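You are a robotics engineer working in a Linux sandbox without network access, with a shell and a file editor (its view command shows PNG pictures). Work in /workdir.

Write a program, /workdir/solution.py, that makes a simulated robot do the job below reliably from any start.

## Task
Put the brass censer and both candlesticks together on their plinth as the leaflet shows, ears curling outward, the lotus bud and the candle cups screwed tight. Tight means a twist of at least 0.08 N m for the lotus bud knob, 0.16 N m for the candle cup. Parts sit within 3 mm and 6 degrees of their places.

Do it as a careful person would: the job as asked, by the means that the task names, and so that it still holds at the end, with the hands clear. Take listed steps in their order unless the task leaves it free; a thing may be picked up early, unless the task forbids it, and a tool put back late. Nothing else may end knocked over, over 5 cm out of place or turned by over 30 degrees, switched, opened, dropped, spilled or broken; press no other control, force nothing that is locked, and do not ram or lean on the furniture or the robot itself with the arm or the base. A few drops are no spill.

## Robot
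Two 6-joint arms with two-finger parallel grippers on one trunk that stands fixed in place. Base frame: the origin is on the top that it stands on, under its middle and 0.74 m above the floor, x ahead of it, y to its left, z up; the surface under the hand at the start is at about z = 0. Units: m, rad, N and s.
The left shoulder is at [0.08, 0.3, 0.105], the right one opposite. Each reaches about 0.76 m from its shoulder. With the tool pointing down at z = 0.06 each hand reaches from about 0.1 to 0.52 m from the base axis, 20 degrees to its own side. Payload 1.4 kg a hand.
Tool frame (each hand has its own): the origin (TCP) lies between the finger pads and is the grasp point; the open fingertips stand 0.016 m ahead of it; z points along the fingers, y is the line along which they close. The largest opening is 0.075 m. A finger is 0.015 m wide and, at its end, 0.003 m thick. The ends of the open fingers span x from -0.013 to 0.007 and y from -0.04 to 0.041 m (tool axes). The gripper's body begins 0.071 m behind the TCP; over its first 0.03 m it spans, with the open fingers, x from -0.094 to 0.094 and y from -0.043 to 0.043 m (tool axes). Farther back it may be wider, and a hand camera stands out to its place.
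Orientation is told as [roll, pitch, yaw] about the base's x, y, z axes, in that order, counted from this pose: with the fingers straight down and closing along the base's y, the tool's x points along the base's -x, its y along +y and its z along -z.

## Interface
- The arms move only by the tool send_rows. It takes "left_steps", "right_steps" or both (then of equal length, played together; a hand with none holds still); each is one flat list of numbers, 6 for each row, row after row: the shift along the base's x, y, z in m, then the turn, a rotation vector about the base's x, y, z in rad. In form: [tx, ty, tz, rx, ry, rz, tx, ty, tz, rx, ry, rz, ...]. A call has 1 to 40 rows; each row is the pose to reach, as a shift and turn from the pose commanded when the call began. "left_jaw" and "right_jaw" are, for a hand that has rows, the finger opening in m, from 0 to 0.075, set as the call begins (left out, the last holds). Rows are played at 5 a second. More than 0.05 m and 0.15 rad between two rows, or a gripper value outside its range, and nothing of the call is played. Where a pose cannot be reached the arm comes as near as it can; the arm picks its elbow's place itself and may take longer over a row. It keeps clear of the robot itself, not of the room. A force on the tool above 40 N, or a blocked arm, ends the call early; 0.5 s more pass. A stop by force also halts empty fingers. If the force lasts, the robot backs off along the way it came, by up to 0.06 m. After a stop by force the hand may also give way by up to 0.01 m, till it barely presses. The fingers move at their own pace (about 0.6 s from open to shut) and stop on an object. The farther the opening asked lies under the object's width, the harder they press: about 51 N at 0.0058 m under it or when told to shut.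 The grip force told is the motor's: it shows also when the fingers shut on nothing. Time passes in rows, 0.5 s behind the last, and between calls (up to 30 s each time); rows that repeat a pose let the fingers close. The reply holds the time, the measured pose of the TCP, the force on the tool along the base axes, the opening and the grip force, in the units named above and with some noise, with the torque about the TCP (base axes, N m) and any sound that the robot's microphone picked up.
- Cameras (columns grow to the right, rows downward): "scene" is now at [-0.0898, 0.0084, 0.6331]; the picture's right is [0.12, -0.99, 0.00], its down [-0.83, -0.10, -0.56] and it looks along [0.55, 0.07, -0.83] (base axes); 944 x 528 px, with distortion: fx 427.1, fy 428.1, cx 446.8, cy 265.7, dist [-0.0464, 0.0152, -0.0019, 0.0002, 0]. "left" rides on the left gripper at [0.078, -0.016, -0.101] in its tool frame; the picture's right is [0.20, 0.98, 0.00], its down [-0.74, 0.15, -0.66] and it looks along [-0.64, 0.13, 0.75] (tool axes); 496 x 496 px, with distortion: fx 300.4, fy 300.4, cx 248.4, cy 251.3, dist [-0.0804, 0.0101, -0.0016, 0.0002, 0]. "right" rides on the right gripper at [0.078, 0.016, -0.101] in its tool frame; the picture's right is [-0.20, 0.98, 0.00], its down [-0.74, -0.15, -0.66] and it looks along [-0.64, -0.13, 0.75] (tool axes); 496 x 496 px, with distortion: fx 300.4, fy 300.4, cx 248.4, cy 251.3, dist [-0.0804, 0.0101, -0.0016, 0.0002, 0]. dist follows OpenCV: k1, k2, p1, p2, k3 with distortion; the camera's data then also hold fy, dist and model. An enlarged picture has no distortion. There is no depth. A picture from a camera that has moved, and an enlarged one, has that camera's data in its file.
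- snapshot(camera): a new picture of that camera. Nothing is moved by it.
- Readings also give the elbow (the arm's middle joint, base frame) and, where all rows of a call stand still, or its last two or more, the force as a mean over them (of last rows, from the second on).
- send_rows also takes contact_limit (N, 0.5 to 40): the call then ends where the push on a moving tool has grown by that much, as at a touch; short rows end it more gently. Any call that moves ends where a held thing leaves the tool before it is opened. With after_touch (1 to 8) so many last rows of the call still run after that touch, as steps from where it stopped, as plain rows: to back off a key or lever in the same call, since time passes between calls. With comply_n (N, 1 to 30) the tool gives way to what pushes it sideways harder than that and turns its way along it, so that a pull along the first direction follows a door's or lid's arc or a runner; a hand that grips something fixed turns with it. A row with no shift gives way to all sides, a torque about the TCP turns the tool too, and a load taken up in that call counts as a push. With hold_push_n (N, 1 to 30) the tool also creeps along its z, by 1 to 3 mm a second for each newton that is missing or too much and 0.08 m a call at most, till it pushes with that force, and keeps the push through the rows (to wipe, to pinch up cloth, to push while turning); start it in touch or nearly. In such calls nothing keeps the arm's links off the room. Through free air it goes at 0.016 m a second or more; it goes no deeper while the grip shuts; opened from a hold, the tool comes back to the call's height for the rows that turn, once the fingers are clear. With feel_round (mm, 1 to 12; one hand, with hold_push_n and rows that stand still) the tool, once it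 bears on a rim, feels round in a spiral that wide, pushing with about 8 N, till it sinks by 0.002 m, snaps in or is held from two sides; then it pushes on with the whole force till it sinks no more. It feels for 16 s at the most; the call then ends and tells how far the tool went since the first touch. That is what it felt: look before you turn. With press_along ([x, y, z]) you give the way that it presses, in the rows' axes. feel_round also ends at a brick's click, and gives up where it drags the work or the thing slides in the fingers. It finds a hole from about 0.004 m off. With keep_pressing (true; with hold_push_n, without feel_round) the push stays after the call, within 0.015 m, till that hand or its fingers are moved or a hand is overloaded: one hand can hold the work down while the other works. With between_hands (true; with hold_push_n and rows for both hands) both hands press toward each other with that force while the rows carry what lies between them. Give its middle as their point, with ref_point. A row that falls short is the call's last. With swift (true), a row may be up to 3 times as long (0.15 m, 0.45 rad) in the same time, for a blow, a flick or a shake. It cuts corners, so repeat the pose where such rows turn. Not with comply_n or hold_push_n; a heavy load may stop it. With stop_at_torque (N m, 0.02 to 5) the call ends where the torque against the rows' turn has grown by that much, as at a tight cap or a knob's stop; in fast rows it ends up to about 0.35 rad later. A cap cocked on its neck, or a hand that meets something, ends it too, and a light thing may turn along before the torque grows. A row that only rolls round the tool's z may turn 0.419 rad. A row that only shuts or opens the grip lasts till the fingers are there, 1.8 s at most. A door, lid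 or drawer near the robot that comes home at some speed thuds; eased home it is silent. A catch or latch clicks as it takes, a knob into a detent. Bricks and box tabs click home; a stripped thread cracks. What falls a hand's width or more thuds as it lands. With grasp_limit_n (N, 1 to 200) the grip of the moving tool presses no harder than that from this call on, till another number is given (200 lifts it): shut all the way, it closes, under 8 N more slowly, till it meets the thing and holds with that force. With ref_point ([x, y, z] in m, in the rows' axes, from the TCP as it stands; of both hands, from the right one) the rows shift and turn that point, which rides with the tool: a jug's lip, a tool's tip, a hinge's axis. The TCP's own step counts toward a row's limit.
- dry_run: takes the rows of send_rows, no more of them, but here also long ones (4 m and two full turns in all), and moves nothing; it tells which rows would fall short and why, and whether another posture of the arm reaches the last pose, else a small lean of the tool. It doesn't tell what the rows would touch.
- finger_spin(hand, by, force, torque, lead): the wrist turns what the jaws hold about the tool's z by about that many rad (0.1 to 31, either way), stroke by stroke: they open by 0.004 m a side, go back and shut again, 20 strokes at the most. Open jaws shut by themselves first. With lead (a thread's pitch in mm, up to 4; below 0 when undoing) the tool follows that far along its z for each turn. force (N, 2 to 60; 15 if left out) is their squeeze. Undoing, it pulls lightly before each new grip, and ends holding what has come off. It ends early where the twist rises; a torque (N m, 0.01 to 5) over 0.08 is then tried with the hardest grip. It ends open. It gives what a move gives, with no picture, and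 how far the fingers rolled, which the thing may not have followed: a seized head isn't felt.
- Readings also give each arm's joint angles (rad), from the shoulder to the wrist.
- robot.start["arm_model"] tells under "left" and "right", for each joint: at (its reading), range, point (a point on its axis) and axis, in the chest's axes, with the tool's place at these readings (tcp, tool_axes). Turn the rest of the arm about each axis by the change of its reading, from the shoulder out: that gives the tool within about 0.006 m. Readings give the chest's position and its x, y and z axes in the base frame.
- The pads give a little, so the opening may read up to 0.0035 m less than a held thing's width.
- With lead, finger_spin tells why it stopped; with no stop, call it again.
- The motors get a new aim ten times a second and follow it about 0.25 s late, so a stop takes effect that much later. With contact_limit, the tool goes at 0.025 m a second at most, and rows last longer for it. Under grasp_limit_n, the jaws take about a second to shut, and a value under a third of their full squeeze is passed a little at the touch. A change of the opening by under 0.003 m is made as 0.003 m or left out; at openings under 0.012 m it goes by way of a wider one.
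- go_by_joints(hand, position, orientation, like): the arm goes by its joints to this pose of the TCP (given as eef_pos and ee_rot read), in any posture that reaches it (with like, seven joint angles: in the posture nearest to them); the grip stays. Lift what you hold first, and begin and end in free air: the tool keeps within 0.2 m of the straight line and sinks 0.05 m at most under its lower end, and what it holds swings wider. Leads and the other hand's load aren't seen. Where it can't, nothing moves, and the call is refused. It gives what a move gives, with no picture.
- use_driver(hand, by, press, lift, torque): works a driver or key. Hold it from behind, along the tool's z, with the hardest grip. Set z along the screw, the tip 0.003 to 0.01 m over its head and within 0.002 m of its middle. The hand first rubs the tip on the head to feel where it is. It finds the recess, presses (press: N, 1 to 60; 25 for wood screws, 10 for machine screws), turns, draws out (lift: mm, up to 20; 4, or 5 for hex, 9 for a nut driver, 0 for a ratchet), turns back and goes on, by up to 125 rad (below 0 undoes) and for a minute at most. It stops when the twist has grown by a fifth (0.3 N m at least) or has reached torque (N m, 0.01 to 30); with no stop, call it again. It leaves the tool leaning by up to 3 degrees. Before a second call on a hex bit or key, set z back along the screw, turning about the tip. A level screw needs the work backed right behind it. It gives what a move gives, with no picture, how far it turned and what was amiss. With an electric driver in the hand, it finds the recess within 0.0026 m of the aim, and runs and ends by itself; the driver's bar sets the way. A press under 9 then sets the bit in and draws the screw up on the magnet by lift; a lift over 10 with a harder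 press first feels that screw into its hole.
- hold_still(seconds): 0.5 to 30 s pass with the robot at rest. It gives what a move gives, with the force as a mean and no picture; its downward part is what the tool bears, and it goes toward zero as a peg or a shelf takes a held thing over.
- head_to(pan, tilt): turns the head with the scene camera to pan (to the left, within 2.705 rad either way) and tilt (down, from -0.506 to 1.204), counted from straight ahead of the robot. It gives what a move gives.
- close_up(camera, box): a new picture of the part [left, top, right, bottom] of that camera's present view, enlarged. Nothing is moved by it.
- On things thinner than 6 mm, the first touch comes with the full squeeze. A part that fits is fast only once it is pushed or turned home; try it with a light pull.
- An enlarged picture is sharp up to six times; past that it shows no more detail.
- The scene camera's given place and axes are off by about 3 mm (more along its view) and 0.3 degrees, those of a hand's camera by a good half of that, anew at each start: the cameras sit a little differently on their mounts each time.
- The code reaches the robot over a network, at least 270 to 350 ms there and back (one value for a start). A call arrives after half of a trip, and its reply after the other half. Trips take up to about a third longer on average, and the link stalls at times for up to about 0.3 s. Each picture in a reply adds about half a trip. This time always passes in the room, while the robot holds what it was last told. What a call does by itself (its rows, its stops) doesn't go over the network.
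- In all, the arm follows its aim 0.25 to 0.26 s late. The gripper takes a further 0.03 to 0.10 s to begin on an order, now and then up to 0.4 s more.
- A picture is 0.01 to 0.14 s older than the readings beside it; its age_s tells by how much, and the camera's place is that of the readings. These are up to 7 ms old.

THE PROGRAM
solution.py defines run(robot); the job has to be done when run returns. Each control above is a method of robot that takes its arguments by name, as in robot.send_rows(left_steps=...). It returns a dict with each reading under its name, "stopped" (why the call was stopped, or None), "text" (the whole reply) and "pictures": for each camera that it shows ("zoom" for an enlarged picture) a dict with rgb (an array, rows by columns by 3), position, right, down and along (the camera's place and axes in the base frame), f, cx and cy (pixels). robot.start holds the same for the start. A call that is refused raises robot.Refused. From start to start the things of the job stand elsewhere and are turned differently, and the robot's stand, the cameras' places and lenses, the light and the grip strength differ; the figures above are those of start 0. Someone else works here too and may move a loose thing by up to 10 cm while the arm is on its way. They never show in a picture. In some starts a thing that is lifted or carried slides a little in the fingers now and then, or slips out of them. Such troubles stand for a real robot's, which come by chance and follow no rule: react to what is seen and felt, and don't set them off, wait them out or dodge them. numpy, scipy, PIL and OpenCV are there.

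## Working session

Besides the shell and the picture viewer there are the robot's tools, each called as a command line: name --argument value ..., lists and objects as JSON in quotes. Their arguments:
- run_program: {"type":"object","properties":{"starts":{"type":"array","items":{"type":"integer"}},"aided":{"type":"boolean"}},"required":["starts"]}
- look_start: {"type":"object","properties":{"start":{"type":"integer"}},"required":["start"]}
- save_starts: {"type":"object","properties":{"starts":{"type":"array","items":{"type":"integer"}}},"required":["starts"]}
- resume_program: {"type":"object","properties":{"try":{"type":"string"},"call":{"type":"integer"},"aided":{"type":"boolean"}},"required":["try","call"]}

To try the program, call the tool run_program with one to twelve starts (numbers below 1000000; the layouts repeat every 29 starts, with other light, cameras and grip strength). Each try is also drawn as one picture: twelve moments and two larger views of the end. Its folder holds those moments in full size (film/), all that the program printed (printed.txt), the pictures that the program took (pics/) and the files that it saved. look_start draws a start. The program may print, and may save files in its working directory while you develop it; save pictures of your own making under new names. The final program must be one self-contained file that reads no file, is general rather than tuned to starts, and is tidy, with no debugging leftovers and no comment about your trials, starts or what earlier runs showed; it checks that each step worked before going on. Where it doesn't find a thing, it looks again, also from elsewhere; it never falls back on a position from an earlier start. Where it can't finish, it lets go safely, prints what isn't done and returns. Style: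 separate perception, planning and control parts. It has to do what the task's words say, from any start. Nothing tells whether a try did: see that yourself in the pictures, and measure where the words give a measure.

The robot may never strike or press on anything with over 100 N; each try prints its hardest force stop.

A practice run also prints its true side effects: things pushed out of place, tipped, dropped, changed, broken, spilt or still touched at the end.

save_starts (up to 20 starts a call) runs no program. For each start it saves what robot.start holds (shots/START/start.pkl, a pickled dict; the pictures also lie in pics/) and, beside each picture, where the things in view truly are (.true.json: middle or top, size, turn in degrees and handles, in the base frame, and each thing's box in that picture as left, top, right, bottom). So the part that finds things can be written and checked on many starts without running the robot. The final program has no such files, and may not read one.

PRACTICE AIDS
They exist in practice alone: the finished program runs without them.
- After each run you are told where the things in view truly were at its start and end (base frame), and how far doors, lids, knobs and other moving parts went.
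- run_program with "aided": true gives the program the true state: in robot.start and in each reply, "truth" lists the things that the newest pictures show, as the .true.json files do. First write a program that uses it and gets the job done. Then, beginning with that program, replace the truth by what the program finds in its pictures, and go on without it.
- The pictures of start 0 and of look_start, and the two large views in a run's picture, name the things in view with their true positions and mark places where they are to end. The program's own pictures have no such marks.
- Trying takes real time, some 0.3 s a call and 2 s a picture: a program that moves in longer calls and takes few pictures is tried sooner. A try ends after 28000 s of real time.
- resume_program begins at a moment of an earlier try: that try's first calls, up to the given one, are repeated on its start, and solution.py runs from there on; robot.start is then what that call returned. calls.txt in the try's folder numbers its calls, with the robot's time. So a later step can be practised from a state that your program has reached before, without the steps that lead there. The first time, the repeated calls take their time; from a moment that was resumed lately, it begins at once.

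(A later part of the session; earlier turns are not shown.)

```bash
cd /workdir; cat src/30_view.py src/35_fit.py
```

```text
# =============================================================================
# Perception: pictures and calibration
# =============================================================================

def told_pose(picture):
    """The camera's pose as the robot tells it: x right, y down, z along the view."""
    axes = np.c_[picture["right"], picture["down"], picture["along"]]
    return make_pose(Rotation.from_matrix(axes).as_matrix(), picture["position"])


class View:
    """A picture with its lens and the best known pose of its camera."""

    def __init__(self, picture, camera, pose=None, q=None, lag=0.0):
        self.rgb = picture.get("rgb")
        self.camera, self.q, self.lag = camera, q, lag
        self.told = told_pose(picture)
        self.pose = self.told if pose is None else pose
        self.focal = np.array([picture["f"], picture.get("fy", picture["f"])], float)
        self.centre = np.array([picture["cx"], picture["cy"]], float)
        self.distortion = np.array(picture.get("dist", np.zeros(5)), float)
        self.size = np.array(self.rgb.shape[1::-1])
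        self.slopes = {}

    def smooth(self):
        return cv2.GaussianBlur(self.rgb.astype(np.float32), (0, 0), 0.7)

    @property
    def eye(self):
        return self.pose[:3, 3]

    def scale_at(self, point):
        """Pixels to a metre at a point."""
        return self.focal[0] / max(norm(point - self.eye), 0.05)

    def patch(self, middle, half, factor):
        """The square of this view around a pixel, scaled by factor; half is half its new side."""
        patch = copy.copy(self)
        corner = np.asarray(middle) * factor - half
        patch.size = np.full(2, 2 * half)
        source = cv2.GaussianBlur(self.rgb, (0, 0), 0.4 / factor) if factor < 0.7 else self.rgb
        patch.rgb = patch.smooth = cv2.warpAffine(source, np.c_[np.eye(2) * factor, -corner], patch.size.tolist())
        patch.focal, patch.centre, patch.slopes = self.focal * factor, self.centre * factor - corner, {}
        return patch

    def colours_at(self, points):
        """The colours at a grid of points; black where they are out of view."""
        return cv2.remap(self.smooth, self.pixels(points).astype(np.float32), None, cv2.INTER_LINEAR)

    def pixels(self, points):
        """Pixels of points in the base frame; far outside for points behind the camera."""
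        local = apply(inverse(self.pose), points)
        flat = np.clip(local[..., :2] / np.maximum(local[..., 2:], 1e-3), -3, 3)
        if self.distortion.any():
            k1, k2, p1, p2, k3 = self.distortion
            x, y = flat[..., 0], flat[..., 1]
            r = np.minimum(x * x + y * y, 2.0)
            flat = flat * (1 + r * (k1 + r * (k2 + r * k3)))[..., None] + np.stack(
                [2 * p1 * x * y + p2 * (r + 2 * x * x), p1 * (r + 2 * y * y) + 2 * p2 * x * y], -1)
        return np.where(local[..., 2:] > 1e-3, flat * self.focal + self.centre, -1e4)

    def inside(self, pixels, border=0):
        return ((pixels >= border) & (pixels <= self.size - 1 - border)).all(-1)

    def flatten(self, pixels):
        """Pixels as undistorted points on the plane z = 1 of the camera."""
        flat = (np.asarray(pixels, float).reshape(-1, 1, 2) - self.centre) / self.focal
        return cv2.undistortPointsIter(flat, np.eye(3), self.distortion, None, None, (3, 30, 1e-9))[:, 0]

    def rays(self, pixels):
        flat = self.flatten(pixels)
        return unit(np.c_[flat, np.ones(len(flat))]) @ self.pose[:3, :3].T

    def on_level(self, pixels, height=0.0):
        """Where the rays through pixels meet the level plane at height."""
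        rays = self.rays(pixels)
        return self.eye + rays * ((height - self.eye[2]) / np.minimum(rays[:, 2], -1e-3))[:, None]


def level_grid(xs, ys, step, height):
    """Points on a level plane, rows along y and columns along x."""
    x, y = np.meshgrid(np.arange(*xs, step), np.arange(*ys, step))
    return np.dstack([x, y, np.full_like(x, height)])


def white_balance(view):
    """Gains that give the table its usual blue-grey in this camera."""
    colours = view.colours_at(level_grid((0.1, 0.5), (-0.45, 0.45), 0.01, 0.0)).reshape(-1, 3)
    colours = colours[(colours.mean(1) > 60) & (colours.mean(1) < 170)]
    hues = colours / colours.mean(1, keepdims=True)
    hues = hues[hues[:, 2] - hues[:, 0] >= np.percentile(hues[:, 2] - hues[:, 0], 35)]
    return np.array([0.905, 1.02, 1.075]) / np.median(hues, 0)


def find_features(view, mask):
    grey = cv2.cvtColor(view.rgb, cv2.COLOR_RGB2GRAY)
    finder = cv2.SIFT_create(1200, contrastThreshold=0.012, enable_precise_upscale=True)
    points, codes = finder.detectAndCompute(grey, mask)
    if len(points) < 2:
        return np.zeros((0, 2)), np.zeros((0, 128), np.float32)
    return view.flatten([p.pt for p in points]), np.sqrt(codes / codes.sum(1, keepdims=True))


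def match_features(first, second):
    """Index pairs of features that look alike and fit one two-view geometry."""
    if min(len(first[0]), len(second[0])) < 12:
        return []
    likeness = first[1] @ second[1].T
    index, best = np.arange(len(likeness)), likeness.argmax(1)
    top = likeness[index, best]
    mutual = top >= likeness.max(0)[best]
    likeness[index, best] = 0
    good = index[mutual & (1 - top < 0.55 * (1 - likeness.max(1)))]
    if len(good) < 12:
        return []
    _, kept = cv2.findEssentialMat(first[0][good], second[0][best[good]], np.eye(3), cv2.RANSAC, 0.99, 0.003, 200)
    if kept is None or kept.sum() < 12:
        return []
    good = good[kept[:, 0] > 0]
    return list(zip(good, best[good]))


def track_features(views, masks):
    """Features seen in three or more views: first guesses of their places, and their sightings."""
    features = [find_features(view, mask) for view, mask in zip(views, masks)]
    parent = {}

    def root(node):
        while parent.setdefault(node, node) != node:
            parent[node] = node = parent[parent[node]]
        return node

    for i, j in itertools.combinations(range(len(views)), 2):
        if views[i].pose[:3, 2] @ views[j].pose[:3, 2] > 0.4:
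            for a, b in match_features(features[i], features[j]):
                first, second = root((i, a)), root((j, b))
                parent[first] = second
    tracks = {}
    for node in list(parent):
        tracks.setdefault(root(node), []).append(node)
    places, sightings = [], []
    for track in tracks.values():
        if len(track) < 3 or len({i for i, _ in track}) < len(track):
            continue
        eyes = np.array([views[i].pose[:3, 3] for i, _ in track])
        rays = unit(np.array([views[i].pose[:3, :3] @ np.r_[features[i][0][k], 1] for i, k in track]))
        across = np.eye(3) - rays[:, :, None] * rays[:, None, :]
        place = np.linalg.solve(across.sum(0) + 1e-3 * np.eye(3),
                                np.einsum("nij,nj->i", across, eyes) + 1e-3 * (eyes[0] + rays[0]))
        if ((place - eyes) * rays).sum(1).min() < 0.15:
            place = eyes[0] + 3 * rays[0]
        sightings += [(i, len(places), *features[i][0][k]) for i, k in track]
        places.append(place)
    return np.array(places), np.array(sightings)


class Rig:
    """Turns told camera poses into true ones, once calibrated from overlapping pictures."""

    JOINT_SCATTER = np.array([0.06, 0.015, 0.015, 0.03, 0.04, 0.04]) * DEG
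    HEAD_SPREAD = np.r_[3 * MM, 3 * MM, 6 * MM, [0.3 * DEG] * 3]

    def __init__(self, start):
        self.arms = {side: Arm(side) for side in SIDES}
        self.told_mounts = {}
        for side in SIDES:
            model = start["arm_model"][side]
            axes = Rotation.from_matrix(np.array(model["tool_axes"]).T).as_matrix()
            tool = make_pose(axes, start[side + "_eef_pos"])
            self.told_mounts[side] = inverse(tool) @ told_pose(start["pictures"][side])
        self.mounts = dict(self.told_mounts)
        self.gains = {camera: white_balance(View(picture, camera)) for camera, picture in start["pictures"].items()}
        self.head_error = np.zeros(6)
        self.levelling = np.eye(4)
        self.landmarks = np.zeros((0, 3))

    def view(self, picture, camera, lag=0.0, payload=0.0):
        view = View(picture, camera, lag=lag)
        view.rgb = cv2.transform(view.rgb, np.diag(self.gains[camera]))
        if camera != "scene":
            view.q = self.arms[camera].backward(view.told @ inverse(self.told_mounts[camera]))
        view.pose = self.camera_pose(view, payload)
        return view

    def camera_pose(self, view, payload=0.0):
        if view.camera == "scene":
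            return self.levelling @ view.told @ nudge(np.eye(4), self.head_error)
        return self.arms[view.camera].true_pose(view.q, view.lag, payload) @ self.mounts[view.camera]

    def scatter(self, view):
        """Covariance of a camera's true pose about the calibrated one."""
        floor = np.diag(np.r_[[0.15 * MM] * 3, [0.02 * DEG] * 3] ** 2)
        if view.camera == "scene":
            return floor
        steps = self.arms[view.camera].jacobian(view.q, view.pose[:3, 3]) * self.JOINT_SCATTER
        return floor + steps @ steps.T

    def move_frame(self, change):
        """Carries the whole calibration into a corrected base frame."""
        self.levelling = change @ self.levelling
        self.landmarks = apply(change, self.landmarks)
        for arm in self.arms.values():
            errors = arm.errors.copy()
            errors[:6] = difference(change @ arm.true_links[0], arm.links[0])
            arm.set_errors(errors)

    def model_terms(self, views, poses):
        """Normal equations that tie the cameras' poses to the arms' and head's errors."""
        count, per_arm = 6 * len(views), len(Arm.ERROR_MEAN)
        slots = {"left": slice(count, count + per_arm), "right": slice(count + per_arm, count + 2 * per_arm),
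                 "scene": slice(count + 2 * per_arm, None)}
        leeway = np.r_[Arm.error_spread(), Arm.error_spread(), self.HEAD_SPREAD]
        away = np.r_[np.concatenate([self.arms[s].errors - Arm.ERROR_MEAN for s in SIDES]), self.head_error]
        normal = np.diag(np.r_[np.zeros(count), leeway ** -2.0])
        slope = np.r_[np.zeros(count), away / leeway ** 2]
        for i, (view, pose) in enumerate(zip(views, poses)):
            view.pose = self.camera_pose(view)
            rows = np.zeros((6, len(slope)))
            rows[:, 6 * i:6 * i + 6] = np.eye(6)
            if view.camera == "scene":
                rows[:, slots["scene"]] = -np.kron(np.eye(2), view.told[:3, :3])
            else:
                arm = self.arms[view.camera]
                rows[:, slots[view.camera]] = -arm.error_jacobian(view.q, view.lag, view.pose[:3, 3])
            used = np.flatnonzero(rows.any(0))
            weighted = rows[:, used].T @ np.linalg.inv(self.scatter(view))
            normal[np.ix_(used, used)] += weighted @ rows[:, used]
            slope[used] += weighted @ difference(pose, view.pose)
        return normal, slope, slots

    def calibrate(self, views, masks):
        """Bundle adjustment. Returns how many sightings fit in each view."""
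        places, sightings = track_features(views, masks)
        if len(places) < 50:
            return np.zeros(len(views), int)
        seen_by, seen, flat = sightings[:, 0].astype(int), sightings[:, 1].astype(int), sightings[:, 2:]
        focal = np.array([view.focal[0] for view in views])[seen_by]
        poses, count = np.array([view.pose for view in views]), 6 * len(views)
        rows = np.arange(2 * len(seen))
        for step in range(24):
            reach = places[seen] - poses[seen_by, :3, 3]
            local = np.einsum("nij,ni->nj", poses[seen_by, :3, :3], reach)
            depth = np.maximum(local[:, 2:], 0.03)
            residual = (local[:, :2] / depth - flat) * focal[:, None]
            miss, tolerance = norm(residual), max(0.5, 30 * 0.7 ** step)
            weight = (local[:, 2] > 0.03) / np.sqrt(1 + (miss / tolerance) ** 2) / max(0.5, tolerance / 3)
            lens = np.concatenate([np.tile(np.eye(2), (len(seen), 1, 1)), -(local[:, :2] / depth)[..., None]], 2)
            by_place = np.einsum("nak,njk->naj", lens * (focal * weight / depth[:, 0])[:, None, None],
                                 poses[seen_by, :3, :3])
            by_camera = np.concatenate([-by_place, np.cross(by_place, reach[:, None])], 2)
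            cameras, points = (
                sparse.csr_matrix((block.ravel(), (rows.repeat(width), (width * index.repeat(2)[:, None]
                                                                       + np.arange(width)).ravel())),
                                  shape=(len(rows), width * total))
                for block, index, width, total in ((by_camera, seen_by, 6, len(views)),
                                                   (by_place, seen, 3, len(places))))
            residual = (residual * weight[:, None]).ravel()
            blocks = np.eye(3) * (30 / np.maximum(norm(places), 0.5) ** 2)[:, None, None]
            np.add.at(blocks, seen, np.einsum("nai,naj->nij", by_place, by_place))
            solved = sparse.bsr_matrix((np.linalg.inv(blocks), np.arange(len(places)), np.arange(len(places) + 1)))
            coupling, pull = cameras.T @ points, points.T @ residual
            normal, slope, slots = self.model_terms(views, poses)
            normal[:count, :count] += (cameras.T @ cameras - coupling @ solved @ coupling.T).toarray()
            slope[:count] += cameras.T @ residual - coupling @ (solved @ pull)
            change = -np.linalg.solve(normal, slope)
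            places -= (solved @ (pull + coupling.T @ change[:count])).reshape(-1, 3)
            poses = np.array([nudge(pose, c) for pose, c in zip(poses, change[:count].reshape(-1, 6))])
            self.head_error = self.head_error + change[slots["scene"]]
            for side, arm in self.arms.items():
                arm.set_errors(arm.errors + change[slots[side]])
        for view, pose in zip(views, poses):
            view.pose = pose
        self.landmarks = places[np.bincount(seen[miss < 1], minlength=len(places)) >= 4]
        return np.bincount(seen_by[miss < 1], minlength=len(views))


# =============================================================================
# Perception: fitting shapes to outlines
# =============================================================================

def spread(*values):
    """A pose covariance from spreads in mm (x, y, z) and degrees (about x, y, z)."""
    return np.diag((np.array(values, float) * np.repeat([MM, DEG], 3)) ** 2)


def doubt_at(doubt, frame, point):
    """A covariance given in a frame's axes about its origin, as one in the base's axes about point."""
    carry = np.kron(np.eye(2), frame[:3, :3])
    carry[:3, 3:] = np.cross(frame[:3, :3].T, point - frame[:3, 3]).T
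    return carry @ doubt @ carry.T


class Body:
    """A shape at a pose, with the covariance of that pose."""

    def __init__(self, shape, pose, doubt=None):
        self.shape, self.pose, self.doubt = shape, pose, doubt
        self.support = 0.0

    @property
    def middle(self):
        return apply(self.pose, self.shape.middle)

    @property
    def box(self):
        return apply(self.pose, self.shape.box)


def tint(rgb, look):
    """How much colours lean toward a material: about 1 on it, 0 on the table."""
    red, green, blue = (rgb[..., i].astype(np.float32) for i in range(3))
    if look == "brass":
        return np.clip((np.minimum(green, 1.1 * red) - blue) / (green + blue + 16) / 0.3, 0, 1.3)
    if look == "wood":
        return np.clip((red - np.minimum(green, blue)) / (red + blue + 16) / 0.12 + 0.4, 0, 1.3)
    return np.zeros_like(red)


def hulls_of(view, body):
    """For each piece: its corners on the picture's hull, in order, and their pixels."""
    pixels, first, hulls = view.pixels(apply(body.pose, body.shape.corners)), 0, []
    for piece in body.shape.pieces:
        own = pixels[first:first + len(piece.corners)]
        first += len(own)
        order = cv2.convexHull(own.astype(np.float32), returnPoints=False)[:, 0] if own.min() > -9e3 else []
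        hulls.append((order, own[order]))
    return hulls


def paint(mask, hulls):
    for _, pixels in hulls:
        if len(pixels) > 2:
            cv2.fillConvexPoly(mask, np.round(pixels * 16).astype(np.int32), 1, shift=4)
    return mask


def silhouette(view, bodies):
    mask = np.zeros(view.size[::-1], np.uint8)
    for body in bodies:
        pixels = view.pixels(body.box)
        if (pixels.max(0) > 0).all() and (pixels.min(0) < view.size).all():
            paint(mask, hulls_of(view, body))
    return mask


def hidden(eye, points, bodies, margin=0.0):
    """Which points have one of the bodies, grown by margin, between them and the eye."""
    out = np.zeros(len(points), bool)
    for body in bodies:
        back = inverse(body.pose)
        start = apply(back, eye)
        ways = apply(back, points) - start
        along = np.clip((body.shape.middle - start) @ ways.T / (ways ** 2).sum(1), 0, 1)
        near = np.flatnonzero(norm(start + along[:, None] * ways - body.shape.middle) < body.shape.radius + margin)
        for piece in body.shape.pieces if len(near) else ():
            height, rate = piece.planes[:, :3] @ start + piece.planes[:, 3] - margin, ways[near] @ piece.planes[:, :3].T
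            cross = -height / np.where(abs(rate) < 1e-12, 1e-12, rate)
            enter = np.where(rate <= -1e-12, cross, 0.1).max(1)
            out[near] |= np.maximum(enter, 0.1) < np.minimum(np.where(rate > -1e-12, cross, 1).min(1), 0.985)
    return out


class Outline:
    """Points on the visible outer outline of a body in a view, with their outward normals."""

    def __init__(self, view, body, others=(), count=220):
        hulls = hulls_of(view, body)
        extent = np.ptp(np.clip(view.pixels(body.box), 0, view.size), axis=0).sum()
        gap = max(1.0, 2 * extent / count)
        columns = []
        for piece, (order, pixels) in zip(body.shape.pieces, hulls):
            if piece.give is None or len(order) < 3:
                continue
            sides = np.roll(pixels, -1, 0) - pixels
            run = np.r_[0, np.cumsum(norm(sides))]
            marks = np.arange(gap * (0.37 * len(columns) % 1), run[-1], gap)
            edge = np.minimum(np.searchsorted(run, marks, "right") - 1, len(order) - 1)
            start, end = order[edge], np.roll(order, -1)[edge]
            share = ((marks - run[edge]) / np.maximum(norm(sides)[edge], 1e-9))[:, None]
            normals = unit(sides[edge])[:, ::-1] * [1, -1]
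            normals *= np.sign(((pixels[edge] - pixels.mean(0)) * normals).sum(1))[:, None]
            grazing = piece.round & (piece.corners[start, 2] != piece.corners[end, 2])
            columns.append((piece.corners[start] * (1 - share) + piece.corners[end] * share, normals,
                            np.maximum(piece.give, 0.012 * grazing), np.full(len(marks), piece.look)))
        if not columns:
            columns = [(np.zeros((0, 3)), np.zeros((0, 2)), np.zeros(0), np.zeros(0, str))]
        points, normals, give, looks = (np.concatenate(c) for c in zip(*columns))
        places = apply(body.pose, points)
        pixels = view.pixels(places)
        own = paint(np.zeros(view.size[::-1], np.uint8), hulls)
        alike = silhouette(view, [o for o in others if o.shape.look == body.shape.look])

        def covered(mask, distance):
            spot = np.clip(np.round(pixels + distance * normals).astype(int), 0, view.size - 1)
            return mask[spot[:, 1], spot[:, 0]] > 0

        keep = view.inside(pixels, 3) & ~covered(own, 1.6) & ~covered(own, 3.5)
        self.whole = max(keep.sum(), 1)
        keep &= ~covered(alike, 0) & ~covered(alike, 4)
        keep[keep] = ~hidden(view.eye, places[keep], others, 0.7 * MM)
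        self.points, self.normals, self.give, self.looks = points[keep], normals[keep], give[keep], looks[keep]
        self.pixels, self.area = pixels[keep], own
        self.scale = view.scale_at(body.middle)

    def __len__(self):
        return len(self.points)


def tint_slopes(view, look, shrink):
    """Gradient of the tint, in a picture made smaller by shrink; its length is at most 1."""
    key = look, shrink
    if key not in view.slopes:
        small = view.rgb if shrink == 1 else cv2.resize(view.rgb, None, fx=1 / shrink, fy=1 / shrink,
                                                        interpolation=cv2.INTER_AREA)
        level = cv2.GaussianBlur(np.minimum(tint(small, look), 1), (0, 0), 1.0)
        slope = np.dstack([cv2.Sobel(level, cv2.CV_32F, 1, 0), cv2.Sobel(level, cv2.CV_32F, 0, 1)]) / 8
        view.slopes[key] = slope / np.sqrt((slope ** 2).sum(2, keepdims=True) + 0.1 ** 2)
    return view.slopes[key]


def best_shift(view, outline, reach, shrink=None):
    """The shift in pixels, within reach, that lays an outline best on the picture, and its score."""
    look = outline.looks[0]
    shrink = shrink or max(1, int(round(reach / 12)), int(outline.scale / 1500))
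    slopes, used = tint_slopes(view, look, shrink), outline.looks == look
    steps = np.arange(-int(reach / shrink) - 1, int(reach / shrink) + 2)
    spots = np.round((outline.pixels[used] + 0.5) / shrink - 0.5).astype(int)
    columns = np.clip(spots[:, :1] + steps, 0, slopes.shape[1] - 1)
    rows = np.clip(spots[:, 1:] + steps, 0, slopes.shape[0] - 1)
    facing = -np.einsum("nrck,nk->nrc", slopes[rows[:, :, None], columns[:, None, :]],
                        outline.normals[used].astype(np.float32))
    score = (np.maximum(facing, 0) ** 2).mean(0)
    score *= 1 - 0.1 * (steps[:, None] ** 2 + steps ** 2) / steps[-1] ** 2
    row, column = np.unravel_index(score.argmax(), score.shape)
    return np.array([steps[column], steps[row]]) * float(shrink), float(score.max())


def edges_near(view, outline, reach):
    """For each outline point, the likeliest edges along its normal: offsets (px) and weights."""
    offsets = np.arange(-reach - 5, reach + 5.1, 0.5, dtype=np.float32)
    line = outline.pixels[:, None] + offsets[:, None] * outline.normals[:, None]
    sideways = outline.normals[:, None, ::-1] * [1, -1]
    colours = sum(cv2.remap(view.smooth, (line + s * sideways).astype(np.float32), None, cv2.INTER_LINEAR,
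                            borderMode=cv2.BORDER_REPLICATE) for s in (-1.2, 0, 1.2)) / 3
    level = np.zeros(colours.shape[:2], np.float32)
    for look in set(outline.looks):
        level[outline.looks == look] = np.minimum(tint(colours[outline.looks == look], look), 1)
    slope = norm(colours[:, 4:] - colours[:, :-4])[:, 7:-7]
    left, here, right = slope[:, :-2], slope[:, 1:-1], slope[:, 2:]
    inner = np.maximum(level[:, :-20], level[:, 5:-15])
    outer = np.minimum(level[:, 15:-5], level[:, 20:])
    sense = np.clip(0.25 + 1.5 * (inner - outer), 0.03, 1) * np.clip(1.25 - outer, 0.1, 1)
    sense[outline.looks == "steel"] = 0.6
    contrast = here / (colours[:, 10:-10].mean(2) + 40)
    weight = sense * contrast ** 2 / (contrast ** 2 + 0.06 ** 2) * (here >= left) * (here > right)
    place = offsets[10:-10] + 0.25 * (left - right) / np.minimum(left - 2 * here + right, -1e-6)
    best = np.argsort(-weight, 1)[:, :3]
    weight = np.take_along_axis(weight, best, 1)
    return np.where(weight > 0, np.take_along_axis(place, best, 1), 0), weight


def fit_bodies(bodies, views, others=(), loose=None, reach=0.004):
    """Moves bodies so that their outlines lie on the pictures' edges, within their doubts.

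    loose gives each view's pose covariance. reach is how far off a body may be.
    Sets each body's pose, doubt, and support (the share of its outline that was found).
    """
    loose = loose or [spread(0.3, 0.3, 0.3, 0.04, 0.04, 0.04)] * len(views)
    things = list(bodies) + list(views)
    priors = [thing.pose for thing in things]
    pairs = list(itertools.product(range(len(views)), range(len(bodies))))
    posed = 6 * len(things)
    stiffness = block_diag(*[np.linalg.inv(c) for c in [b.doubt for b in bodies] + list(loose)],
                           np.eye(len(views)) / 0.25 ** 2, np.eye(len(pairs)) / 1.2 ** 2)
    extra = np.zeros(len(views) + len(pairs))
    normal, found = stiffness, {}
    for stage, (search, width) in enumerate(((0, 3.0), (6, 2.5), (4, 1.4), (3, 0.9))):
        sets = []
        for pair, (v, b) in enumerate(pairs):
            view, body = views[v], bodies[b]
            outline = Outline(view, body, [o for o in bodies if o is not body] + list(others))
            if len(outline) < 10:
                continue
            grow = max(1.0, outline.scale / 3500)
            if stage == 0:
                move, score = best_shift(view, outline, reach * outline.scale)
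                if score < 0.12:
                    continue
                offsets, weights = (outline.normals @ move)[:, None], np.ones((len(outline), 1))
            else:
                offsets, weights = edges_near(view, outline, int(search * grow))
            if stage < 2:
                weights = weights * (outline.looks != "steel")[:, None]
            sets.append((pair, outline, offsets, weights, width * grow))
        for _ in range(2 if stage == 0 else 4):
            away = np.r_[np.concatenate([difference(t.pose, p) for t, p in zip(things, priors)]), extra]
            normal, slope, found = stiffness.copy(), stiffness @ away, {}
            for pair, outline, offsets, weights, sigma in sets:
                v, b = pairs[pair]
                view, body = views[v], bodies[b]
                places = apply(body.pose, outline.points)
                local = apply(inverse(view.pose), places)
                pull = np.c_[outline.normals, -(outline.normals * local[:, :2]).sum(1) / local[:, 2]]
                pull = (pull * view.focal[0] / local[:, 2:]) @ view.pose[:3, :3].T
                give = outline.give * abs((pull @ body.pose[:3, :3])[:, :2] * outline.points[:, :2]).sum(1)
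                bias, swell = v, len(views) + pair
                moved = ((view.pixels(places) - outline.pixels) * outline.normals).sum(1) + extra[bias]
                misses = (moved + give * (extra[swell] - 1))[:, None] - offsets
                widths = np.hypot(sigma, give)[:, None] if stage else np.full((len(outline), 1), 1e3)
                odds = weights * np.exp(-0.5 * (misses / widths) ** 2)
                trust = odds.sum(1) / (odds.sum(1) + 0.12)
                miss = (odds * misses).sum(1) / (odds.sum(1) + 1e-9)
                noise = np.hypot(np.hypot(0.3 if stage else 1.5, 0.08 * MM * outline.scale), 0.8 * give)
                weight = trust / noise ** 2 * min(1.0, 25 / len(outline))
                rows = np.c_[pull, np.cross(places - body.pose[:3, 3], pull),
                             -pull, -np.cross(places - view.eye, pull), np.ones(len(pull)), give]
                used = np.r_[6 * b + np.arange(6), 6 * (len(bodies) + v) + np.arange(6), posed + bias, posed + swell]
                normal[np.ix_(used, used)] += rows.T @ (rows * weight[:, None])
                slope[used] += rows.T @ (weight * miss)
                found[v, b] = outline, trust, miss
            change = -np.linalg.solve(normal, slope)
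            for thing, step in zip(things, change[:posed].reshape(-1, 6)):
                thing.pose = nudge(thing.pose, step)
            extra += change[posed:]
    covariance = np.linalg.inv(normal)
    for b, body in enumerate(bodies):
        trusts = [trust for (_, own), (_, trust, _) in found.items() if own == b]
        body.support = float(np.concatenate(trusts).mean()) if trusts else 0.0
        body.doubt = covariance[6 * b:6 * b + 6, 6 * b:6 * b + 6]
    return found, covariance[:6 * len(bodies), :6 * len(bodies)]
```

```bash
cd /workdir; cat src/40_find.py src/50_plan.py
```

```text
# =============================================================================
# Perception: finding things
# =============================================================================

TABLE_AREA = (-0.06, 0.72), (-0.88, 0.88)
EAR_IN_BLOCK = shift(z=5 * MM) @ turn(1, 3 * DEG)


def table_coloured(rgb):
    return rgb[..., 2] - rgb[..., 0] > 0.03 * (rgb[..., 2] + rgb[..., 0])


def grown(mask, pixels):
    return cv2.dilate(mask.astype(np.uint8), cv2.getStructuringElement(cv2.MORPH_ELLIPSE, (2 * pixels + 1,) * 2))


def find_plinth(view, arms):
    """The best place for the plinth's dark red top in a wide view; None if none is good."""
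    step, half = 4 * MM, 52
    grid = level_grid((-0.1, 0.7), (-0.7, 0.7), step, PLINTH_TOP)
    colours = view.colours_at(grid)
    red, green, blue = np.moveaxis(colours, -1, 0)
    evidence = ((red - green > 0.03 * (red + green)) & (red - green > 1.3 * (green - blue))) * 1.0 - table_coloured(colours)
    evidence *= cv2.remap(silhouette(view, arms), view.pixels(grid).astype(np.float32), None, cv2.INTER_NEAREST) == 0
    offsets, best = level_grid((-half * step, (half + 0.5) * step), (-half * step, (half + 0.5) * step), step, 0), None
    for yaw in np.arange(0, 180, 2) * DEG:
        outside = (abs(apply(turn(2, -yaw), offsets)) - PLINTH.high)[..., :2].max(-1)
        top, border = outside < 0, (outside > 0) & (outside < 0.025)
        score = cv2.filter2D(evidence, -1, top / top.sum() - border / border.sum(), borderType=cv2.BORDER_CONSTANT)
        if score.max() > (best[0] if best else 0.8):
            best = score.max(), standing(*grid.reshape(-1, 3)[score.argmax(), :2], 0, yaw)
    return best and Body(PLINTH, best[1], spread(5, 5, 1.5, 0.15, 0.15, 2))


def find_leaflet(landmarks, rng):
    """The leaflet's leaning board as an obstacle, from the landmarks in its print; None if they show none."""
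    points = landmarks[(abs(landmarks - [0.58, 0, 0.17]) < [0.27, 0.8, 0.13]).all(1)]
    if len(points) < 30:
        return None
    corners = points[rng.integers(0, len(points), (200, 3))]
    normals = np.cross(corners[:, 1] - corners[:, 0], corners[:, 2] - corners[:, 0])
    near = (abs(((points[:, None] - corners[:, 0]) * unit(normals)).sum(-1)) < 4 * MM) & (norm(normals) > 1e-3)
    points = points[near[:, near.sum(0).argmax()]]
    if len(points) < 25:
        return None
    normal = np.linalg.svd(points - points.mean(0), full_matrices=False)[2][2]
    frame = standing(*points.mean(0)[:2], 0, np.arctan(normal[1] / normal[0]))
    local = apply(inverse(frame), points) / MM
    slope, foot = np.polyfit(local[:, 2], local[:, 0], 1)
    left, right = np.percentile(local[:, 1], [1, 99])
    span = min(left - 30, right - 400), max(right + 30, left + 400)
    side = [(foot - 6, 0), (foot + 285 * slope - 6, 285), (foot + 285 * slope + 40, 285), (foot + 285 * slope + 90, 0)]
    return Body(Shape("leaflet", [Piece(np.array([(x, y, z) for x, z in side for y in span]) * MM, "paper", None)]), frame)


def brass_blobs(view, known):
    """Patches of brass on the table that no known body explains, as (place, radius), largest first."""
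    brass = (tint(view.smooth, "brass") > 0.8) & (grown(silhouette(view, known), 2) == 0)
    count, labels, boxes, _ = cv2.connectedComponentsWithStats(grown(brass, 2))
    table, blobs = table_coloured(view.smooth), []
    for label in np.flatnonzero(boxes[1:, 4] > 40) + 1:
        left, top, width, height, _ = boxes[label]
        window = np.s_[max(top - 8, 0):top + height + 8, max(left - 8, 0):left + width + 8]
        own = labels[window] == label
        place = view.on_level([left + width / 2, top + height / 2], 0.02)[0]
        scale = view.scale_at(place)
        area, radius = (brass[window] & own).sum() / scale ** 2, max(width, height) / 2 / scale
        on_table = all(low < value < high for value, (low, high) in zip(place, TABLE_AREA))
        if on_table and area > 1.1e-4 and radius < 0.15 and table[window][(grown(own, 6) > 0) & ~own].mean() > 0.15:
            blobs.append((area, place, radius))
    return [blob[1:] for blob in sorted(blobs, key=lambda blob: -blob[0])]


def usual_rests(shape):
    """How a part stands at the start: upright, but the bud lies and the ears are in their block."""
    if shape is KNOB:
        return [rest for rest in shape.rests if abs(rest[2, 2]) < 0.5]
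    return [EAR_IN_BLOCK if shape is EAR else np.eye(4)]


def post_under(ear):
    """The piece of the ear block that an ear stands in; none if it lies."""
    upright = ear.shape is EAR and lean_of(ear.pose) < 15 * DEG
    return [Body(EAR_POST, standing(*ear.pose[:2, 3], 0, yaw_of(ear.pose)))] * int(upright)


def likely_bodies(view, place, radius, guesses, known):
    """Slides each guess, a (shape, rest), over a blob. Returns the bodies that match best, in order."""
    scale = 750
    patch = view.patch(view.pixels(place), int((2 * radius + 0.03) * scale), scale / view.scale_at(place))
    level = np.clip((tint(patch.rgb, "brass") - 0.35) / 0.55, 0, 1)
    unseen = (silhouette(patch, known) > 0) | ~patch.rgb.any(2)
    level[unseen] = 0.4
    spot = np.array(np.mgrid[:len(level), :len(level)]) - len(level) / 2
    blob = max((level * ~unseen)[np.hypot(*spot) < 1.2 * radius * scale].sum(), 1)
    matches = []
    for shape, rest in guesses:
        height, ranked = apply(rest, shape.centre)[2], []
        start = view.on_level(view.pixels(place), height)[0]
        for pose in shape.turned(rest, 15 * DEG):
            body = Body(shape, shift(*(start - apply(pose, shape.centre))[:2]) @ pose)
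            hulls = [hull for hull, piece in zip(hulls_of(patch, body), shape.pieces) if piece.look == "brass"]
            mask = paint(np.zeros(level.shape, np.uint8), hulls)
            left, top, width, tall = cv2.boundingRect(grown(mask, 5))
            mask = mask[top:top + tall, left:left + width].astype(np.float32)
            if not 0 < mask.sum() < 4 * blob:
                continue
            rim = mask - cv2.GaussianBlur(mask, (0, 0), 2.0)
            fill = cv2.matchTemplate(level, mask, cv2.TM_CCORR) / mask.sum()
            score = cv2.matchTemplate(level, rim, cv2.TM_CCORR) / (rim * mask).sum() * fill
            score += 0.3 * fill * min(mask.sum() / blob, 1)
            rows, columns = np.mgrid[:len(score), :len(score[0])]
            score[np.hypot(columns - left, rows - top) > (radius + 0.01) * scale] = 0
            _, best, _, corner = cv2.minMaxLoc(score)
            moved = patch.on_level(patch.pixels(start) + corner - [left, top], height)[0]
            ranked.append((best, Body(shape, shift(*(moved - start)) @ body.pose)))
        matches += sorted(ranked, key=lambda match: -match[0])[:2]
    matches.sort(key=lambda match: -match[0])
    return [body for score, body in matches[:6] if score > max(0.3, 0.7 * matches[0][0])]


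def brass_share(view, body, others):
    """How much of what should show of a body is brass-coloured."""
    hulls = [hull for hull, piece in zip(hulls_of(view, body), body.shape.pieces) if piece.look == "brass"]
    mask = (paint(np.zeros(view.size[::-1], np.uint8), hulls) > 0) & (silhouette(view, others) == 0)
    return float((tint(view.rgb[mask], "brass") > 0.5).mean()) if mask.any() else 0.0


def identify(view, place, radius, guesses, known):
    """The part that best explains a blob in an enlarged view, with its support; None if there is none."""
    bodies = likely_bodies(view, place, radius, guesses, known)
    for body in bodies:
        tilt = 0.3 if lean_of(body.pose) < DEG else 2 if post_under(body) else 8
        body.doubt = spread(4, 4, 2, tilt, tilt, 10)
        others = known + post_under(body)
        found, _ = fit_bodies([body], [view], others, [spread(0.01, 0.01, 0.01, 1e-3, 1e-3, 1e-3)], 3 * MM)
        shown = len(found[0, 0][0]) / found[0, 0][0].whole if found else 0.0
        body.support *= min(1.0, brass_share(view, body, others) / 0.75, shown / 0.55)
    return max(bodies, key=lambda body: body.support, default=None)


def table_plane(points, spreads):
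    """The change of frame that lays measured points of the table top on z = 0."""
    rows, weights = np.c_[points[:, :2], np.ones(len(points))], 1 / spreads ** 2
    for _ in range(5):
        normal = rows.T @ (rows * weights[:, None]) + np.diag(np.array([0.4 * DEG, 0.4 * DEG, 5 * MM]) ** -2)
        plane = np.linalg.solve(normal, rows.T @ (weights * points[:, 2]))
        weights = 1 / (spreads ** 2 + (rows @ plane - points[:, 2]) ** 2)
    return nudge(np.eye(4), np.array([0, 0, -plane[2], -plane[1], plane[0], 0]))
# =============================================================================
# Planning
# =============================================================================

FAR = 0.04
LEAST_GAP = 4 * MM
JOINT_MARGIN = 0.04
JAW_ROOM = 18 * MM
BACK_OFF = 45 * MM
HOVER = 10 * MM
JOINT_WEIGHTS = np.array([0.35, 0.3, 0.3, 0.18, 0.15, 0.07])


def opening_for(hold):
    return min(0.075, hold.width + JAW_ROOM)


def gaps_between(movers, bodies):
    """Least distance from moving groups of points to bodies, for each of n cases; FAR at most.

    A mover is (n poses, cluster, allowance). A body's pose is one pose, or one for each case.
    """
    middles = np.array([apply(poses, cluster[0]) for poses, cluster, _ in movers])
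    radii = np.array([cluster[1] for _, cluster, _ in movers])[:, None]
    gaps = np.full(middles.shape[1], FAR)
    for body in bodies:
        back = inverse(body.pose)
        local = np.einsum("...ij,...j->...i", back[..., :3, :3], middles) + back[..., :3, 3]
        near = norm(local - np.clip(local, body.shape.low, body.shape.high)) - radii < gaps
        for index in np.flatnonzero(near.any(1)):
            poses, (_, _, points), allowance = movers[index]
            cases = np.flatnonzero(near[index] & (gaps > 0))
            relative = (back if back.ndim == 2 else back[cases]) @ poses[cases]
            gaps[cases] = np.minimum(gaps[cases], body.shape.distance(apply(relative, points)).min(1) + allowance)
    return gaps


def clearance(arm, q, width, obstacles, held=None, brushed=()):
    """Least gap between the arm (and what it holds) and everything else, for each row of q.

    held is a shape and its pose in the tool's frame. The fingertips may come near brushed bodies.
    """
    frames = arm.frames(q, arm.true_links)
    fingers = [(frames[6] @ shift(y=sign * width / 2), FINGERS[sign].clusters) for sign in (-1, 1)]
    tips = [(poses, clusters[0], 2.5 * MM) for poses, clusters in fingers]
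    hand = [(poses, cluster, MM) for poses, clusters in fingers for cluster in clusters[1:]]
    hand += [(frames[6], cluster, -MM) for cluster in PALMS[arm.side].clusters]
    load = [(frames[6] @ held[1], held[0].clusters[0], 0.0)] if held else []
    limbs = [(frames[joint], cluster, -4 * MM) for joint in (1, 2, 3) for cluster in LIMBS[joint].clusters]
    own = [Body(LIMBS[joint], frames[joint]) for joint in (0, 1)]
    gaps = np.minimum(gaps_between(tips + hand + load + limbs, obstacles), gaps_between(tips + hand + load, own))
    if brushed:
        gaps = np.minimum(gaps, gaps_between(hand, brushed))
    for poses, (middle, radius, points), allowance in tips + hand + load + limbs:
        low = np.flatnonzero(apply(poses, middle)[:, 2] - radius < gaps)
        heights = poses[low, 2, :3] @ points.T + poses[low, 2, 3:]
        gaps[low] = np.minimum(gaps[low], heights.min(1, initial=1) + allowance)
    return gaps


def strain(arm, q, gaps):
    """A cost that grows as gaps get narrow and joints near their ends."""
    margin = arm.margin(q)
    cost = (6 * MM / np.maximum(gaps, MM)) ** 2 + 0.04 / np.maximum(margin, 0.01) + 0.1 * q[..., 5] ** 2
    return np.where((gaps >= LEAST_GAP) & (margin >= JOINT_MARGIN), cost, np.inf)


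def work_costs(arm, tools, hold, rise, thing, obstacles, brushed):
    """Cost of taking or leaving a thing with each tool pose; inf where it can't be done.

    The shut hand goes straight up by rise, and the open hand backs off along its fingers.
    """
    opened = opening_for(hold)
    stages = [(tools, opened), (shift(z=rise) @ tools, hold.width), (tools @ shift(z=-BACK_OFF), opened),
              (tools @ shift(z=-BACK_OFF / 2), opened)]
    stages += [(shift(z=height) @ tools, hold.width) for height in np.arange(0.02, rise - 0.005, 0.025)]
    costs = np.where(tools[:, 2, 2] < -0.3, 0.0, np.inf)
    for poses, _ in stages[:3]:
        live = np.flatnonzero(costs < np.inf)
        costs[live[arm.margin(arm.backward(poses[live])) < -0.1]] = np.inf
    for poses, width in stages:
        live = np.flatnonzero(costs < np.inf)
        q = arm.solve(poses[live], rounds=2)
        costs[live[arm.margin(q) < JOINT_MARGIN]] = np.inf
        q, live = q[costs[live] < np.inf], live[costs[live] < np.inf]
        if len(live):
            gaps = clearance(arm, q, width, obstacles, None, brushed + [thing] * (width == opened))
            costs[live] = np.maximum(costs[live], strain(arm, q, gaps))
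    return costs


class Spot:
    """A pose that a part is taken from or put at, with what each arm can do there.

    rise is the straight way up from it. brushed are the bodies that it lies in or on.
    With any_turn, every turn of the part that looks the same will do.
    """

    def __init__(self, shape, pose, rise, obstacles, brushed=(), any_turn=False):
        self.shape, self.pose, self.rise, self.any_turn = shape, pose, rise, any_turn
        self.brushed = list(brushed)
        self.obstacles = {side: [b for b in bodies if b not in brushed] for side, bodies in obstacles.items()}
        self.tables = {}

    def table(self, arm):
        """Cost of each grasp, by hold, lean and azimuth."""
        if arm.side not in self.tables:
            self.tables[arm.side] = np.array([
                hold.cost + work_costs(arm, (self.pose @ grasps).reshape(-1, 4, 4), hold, self.rise,
                                       Body(self.shape, self.pose), self.obstacles[arm.side],
                                       self.brushed).reshape(grasps.shape[:2])
                for hold, grasps in zip(self.shape.holds, self.shape.grasps)])
        return self.tables[arm.side]

    def turns(self):
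        """The steps of azimuth by which the part may be turned here."""
        count = len(AZIMUTHS)
        step = max(1, int(round(count * self.shape.period / (2 * np.pi)))) if self.any_turn else count
        return np.arange(0, count, step)


class Move:
    """One arm takes a part at source with a grasp and leaves it at target, turned about its axis by spin."""

    def __init__(self, side, source, target, index, spin, cost):
        self.side, self.source, self.target, self.spin, self.cost = side, source, target, spin, cost
        self.hold, self.lean = source.shape.holds[index[0]], LEANS[index[1]]
        self.grasp = source.shape.grasps[index]


def best_move(arms, source, target):
    """The cheapest way from one spot to another in one grip; None if there is none."""
    best = None
    for side, arm in arms.items():
        if max(norm(spot.pose[:2, 3] - arm.base[:2]) for spot in (source, target)) > 0.74:
            continue
        if not np.isfinite(source.table(arm)).any():
            continue
        turns = target.turns()
        total = np.array([source.table(arm) + np.roll(target.table(arm), -k, 2) for k in turns])
        total += 0.5 * (LEANS[:, None] - 27 * DEG) ** 2
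        k, *index = np.unravel_index(total.argmin(), total.shape)
        if total.min() < (best.cost if best else np.inf):
            best = Move(side, source, target, tuple(index), AZIMUTHS[turns[k]], total.min())
    return best


class Router:
    """Finds a way for one arm through joint space that keeps clear of obstacles."""

    ROUNDS = ((22 * MM, 0, 0), (22 * MM, 50, 0.5), (16 * MM, 60, 1), (11 * MM, 80, 1.5), (7 * MM, 120, 2))

    def __init__(self, arm, start, goal, width, obstacles, held=None):
        self.arm, self.held, self.ends = arm, held, np.array([start, goal])
        self.gaps = lambda q: clearance(arm, q, width, obstacles, held)
        self.end_gaps, self.end_points = self.gaps(self.ends), arm.forward(self.ends)[:, :3, 3]

    def clear(self, q, wanted):
        """Which postures keep the wanted gap; less will do near the two ends."""
        away = norm(self.arm.forward(q)[:, None, :3, 3] - self.end_points)
        return self.gaps(q) >= np.minimum(wanted, (0.8 * self.end_gaps - MM + 0.15 * away).min(1))

    def clear_lines(self, starts, ends, wanted):
        """Which straight ways are clear; each is tried ever more finely."""
        good, pieces = np.ones(len(starts), bool), 2
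        lengths = (abs(ends - starts) * JOINT_WEIGHTS).sum(1)
        while len(live := np.flatnonzero(good & (lengths > 0.007 * pieces))):
            shares = np.arange(1, pieces, 2)[:, None, None] / pieces
            q = starts[live] + shares * (ends - starts)[live]
            good[live] = self.clear(q.reshape(-1, 6), wanted).reshape(q.shape[:2]).all(0)
            pieces *= 2
        return good

    def lengths(self, nodes):
        """Cost of the way between any two postures; tipping a heavy load counts too."""
        lengths = norm((nodes[:, None] - nodes) * JOINT_WEIGHTS) + 0.03
        if self.held:
            downs = (self.arm.forward(nodes) @ self.held[1])[:, 2, :3]
            tipping = np.minimum(norm(downs - downs[0]), norm(downs - downs[1])) * self.held[0].mass
            lengths += tipping[:, None] + tipping
        return lengths

    def route(self, rng):
        """The corners of the way after its start; None if none is found."""
        nodes, good = self.ends, np.zeros((2, 2), bool)
        for wanted, count, wildness in self.ROUNDS:
            fresh = np.r_[waypoints_between(self.arm, self.ends, count, wildness, rng),
                          waypoints_near(self.arm, self.ends, count // 3, rng)]
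            nodes = np.r_[nodes, fresh[self.clear(fresh, wanted)]] if len(fresh) else nodes
            lengths, good = self.lengths(nodes), np.pad(good, (0, len(nodes) - len(good)))
            tried = good | np.eye(len(nodes), dtype=bool)
            for attempt in range(5):
                far, before = dijkstra(sparse.csr_matrix(lengths * good), indices=[0, 1], return_predecessors=True)
                guess = np.where(np.isfinite(far), far, lengths[:2] + 1)
                through = guess[0][:, None] + lengths + guess[1]
                through[tried | (np.isinf(far[0])[:, None] & np.isinf(far[1]))] = np.inf
                order = np.argsort(through, axis=None)[:70]
                first, second = np.unravel_index(order[through.flat[order] < far[0, 1]], through.shape)
                if attempt == 4 or not len(first):
                    break
                tried[first, second] = tried[second, first] = True
                good[first, second] = good[second, first] = self.clear_lines(nodes[first], nodes[second], wanted)
            if np.isfinite(far[0, 1]):
                route = [before[1, 0]]
                while route[-1] != 1:
                    route.append(before[1, route[-1]])
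                return nodes[route]
        return None


def waypoints_near(arm, ends, count, rng):
    """Random postures a little above or behind the ends of a way."""
    tools = arm.forward(ends[rng.integers(0, 2, count)])
    tools[:, :3, 3] += (rng.normal(size=(count, 3)) * 0.015 + np.outer(rng.uniform(0, 0.07, count), UP)
                        - tools[:, :3, 2] * rng.uniform(-0.01, 0.05, (count, 1)))
    q = arm.backward(tools)
    return q[arm.margin(q) > 0.02]


def waypoints_between(arm, ends, count, wildness, rng):
    """Random postures, most of them above the ends of a way or above the way itself."""
    share = np.clip(rng.uniform(-0.7, 1.7, (count * 3, 1)), 0, 1)
    tools = arm.forward(ends[0] + share * (ends[1] - ends[0]))
    lift = rng.uniform(0.1, 1, count * 3)
    tools[:, 2, 3] += lift * np.maximum(0.2 + 0.12 * wildness - tools[:, 2, 3], 0.1 * wildness)
    outward = tools[:, :2, 3] - arm.base[:2]
    inward = np.maximum(norm(outward) - 0.22, 0) * np.maximum(rng.uniform(-1, 1, count * 3), 0) * min(2 * wildness, 1)
    tools[:, :2, 3] += rng.normal(size=(count * 3, 2)) * 0.03 * wildness - unit(outward) * inward[:, None]
    q = arm.backward(tools)
    q[:, 3] = np.minimum(q[:, 3], JOINT_RANGE[3, 1] - 0.12)
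    q[:, 3] -= rng.uniform(0, 0.4 * wildness, count * 3) * rng.integers(0, 2, count * 3)
    return q[arm.margin(q) > 0.08][:count]
```

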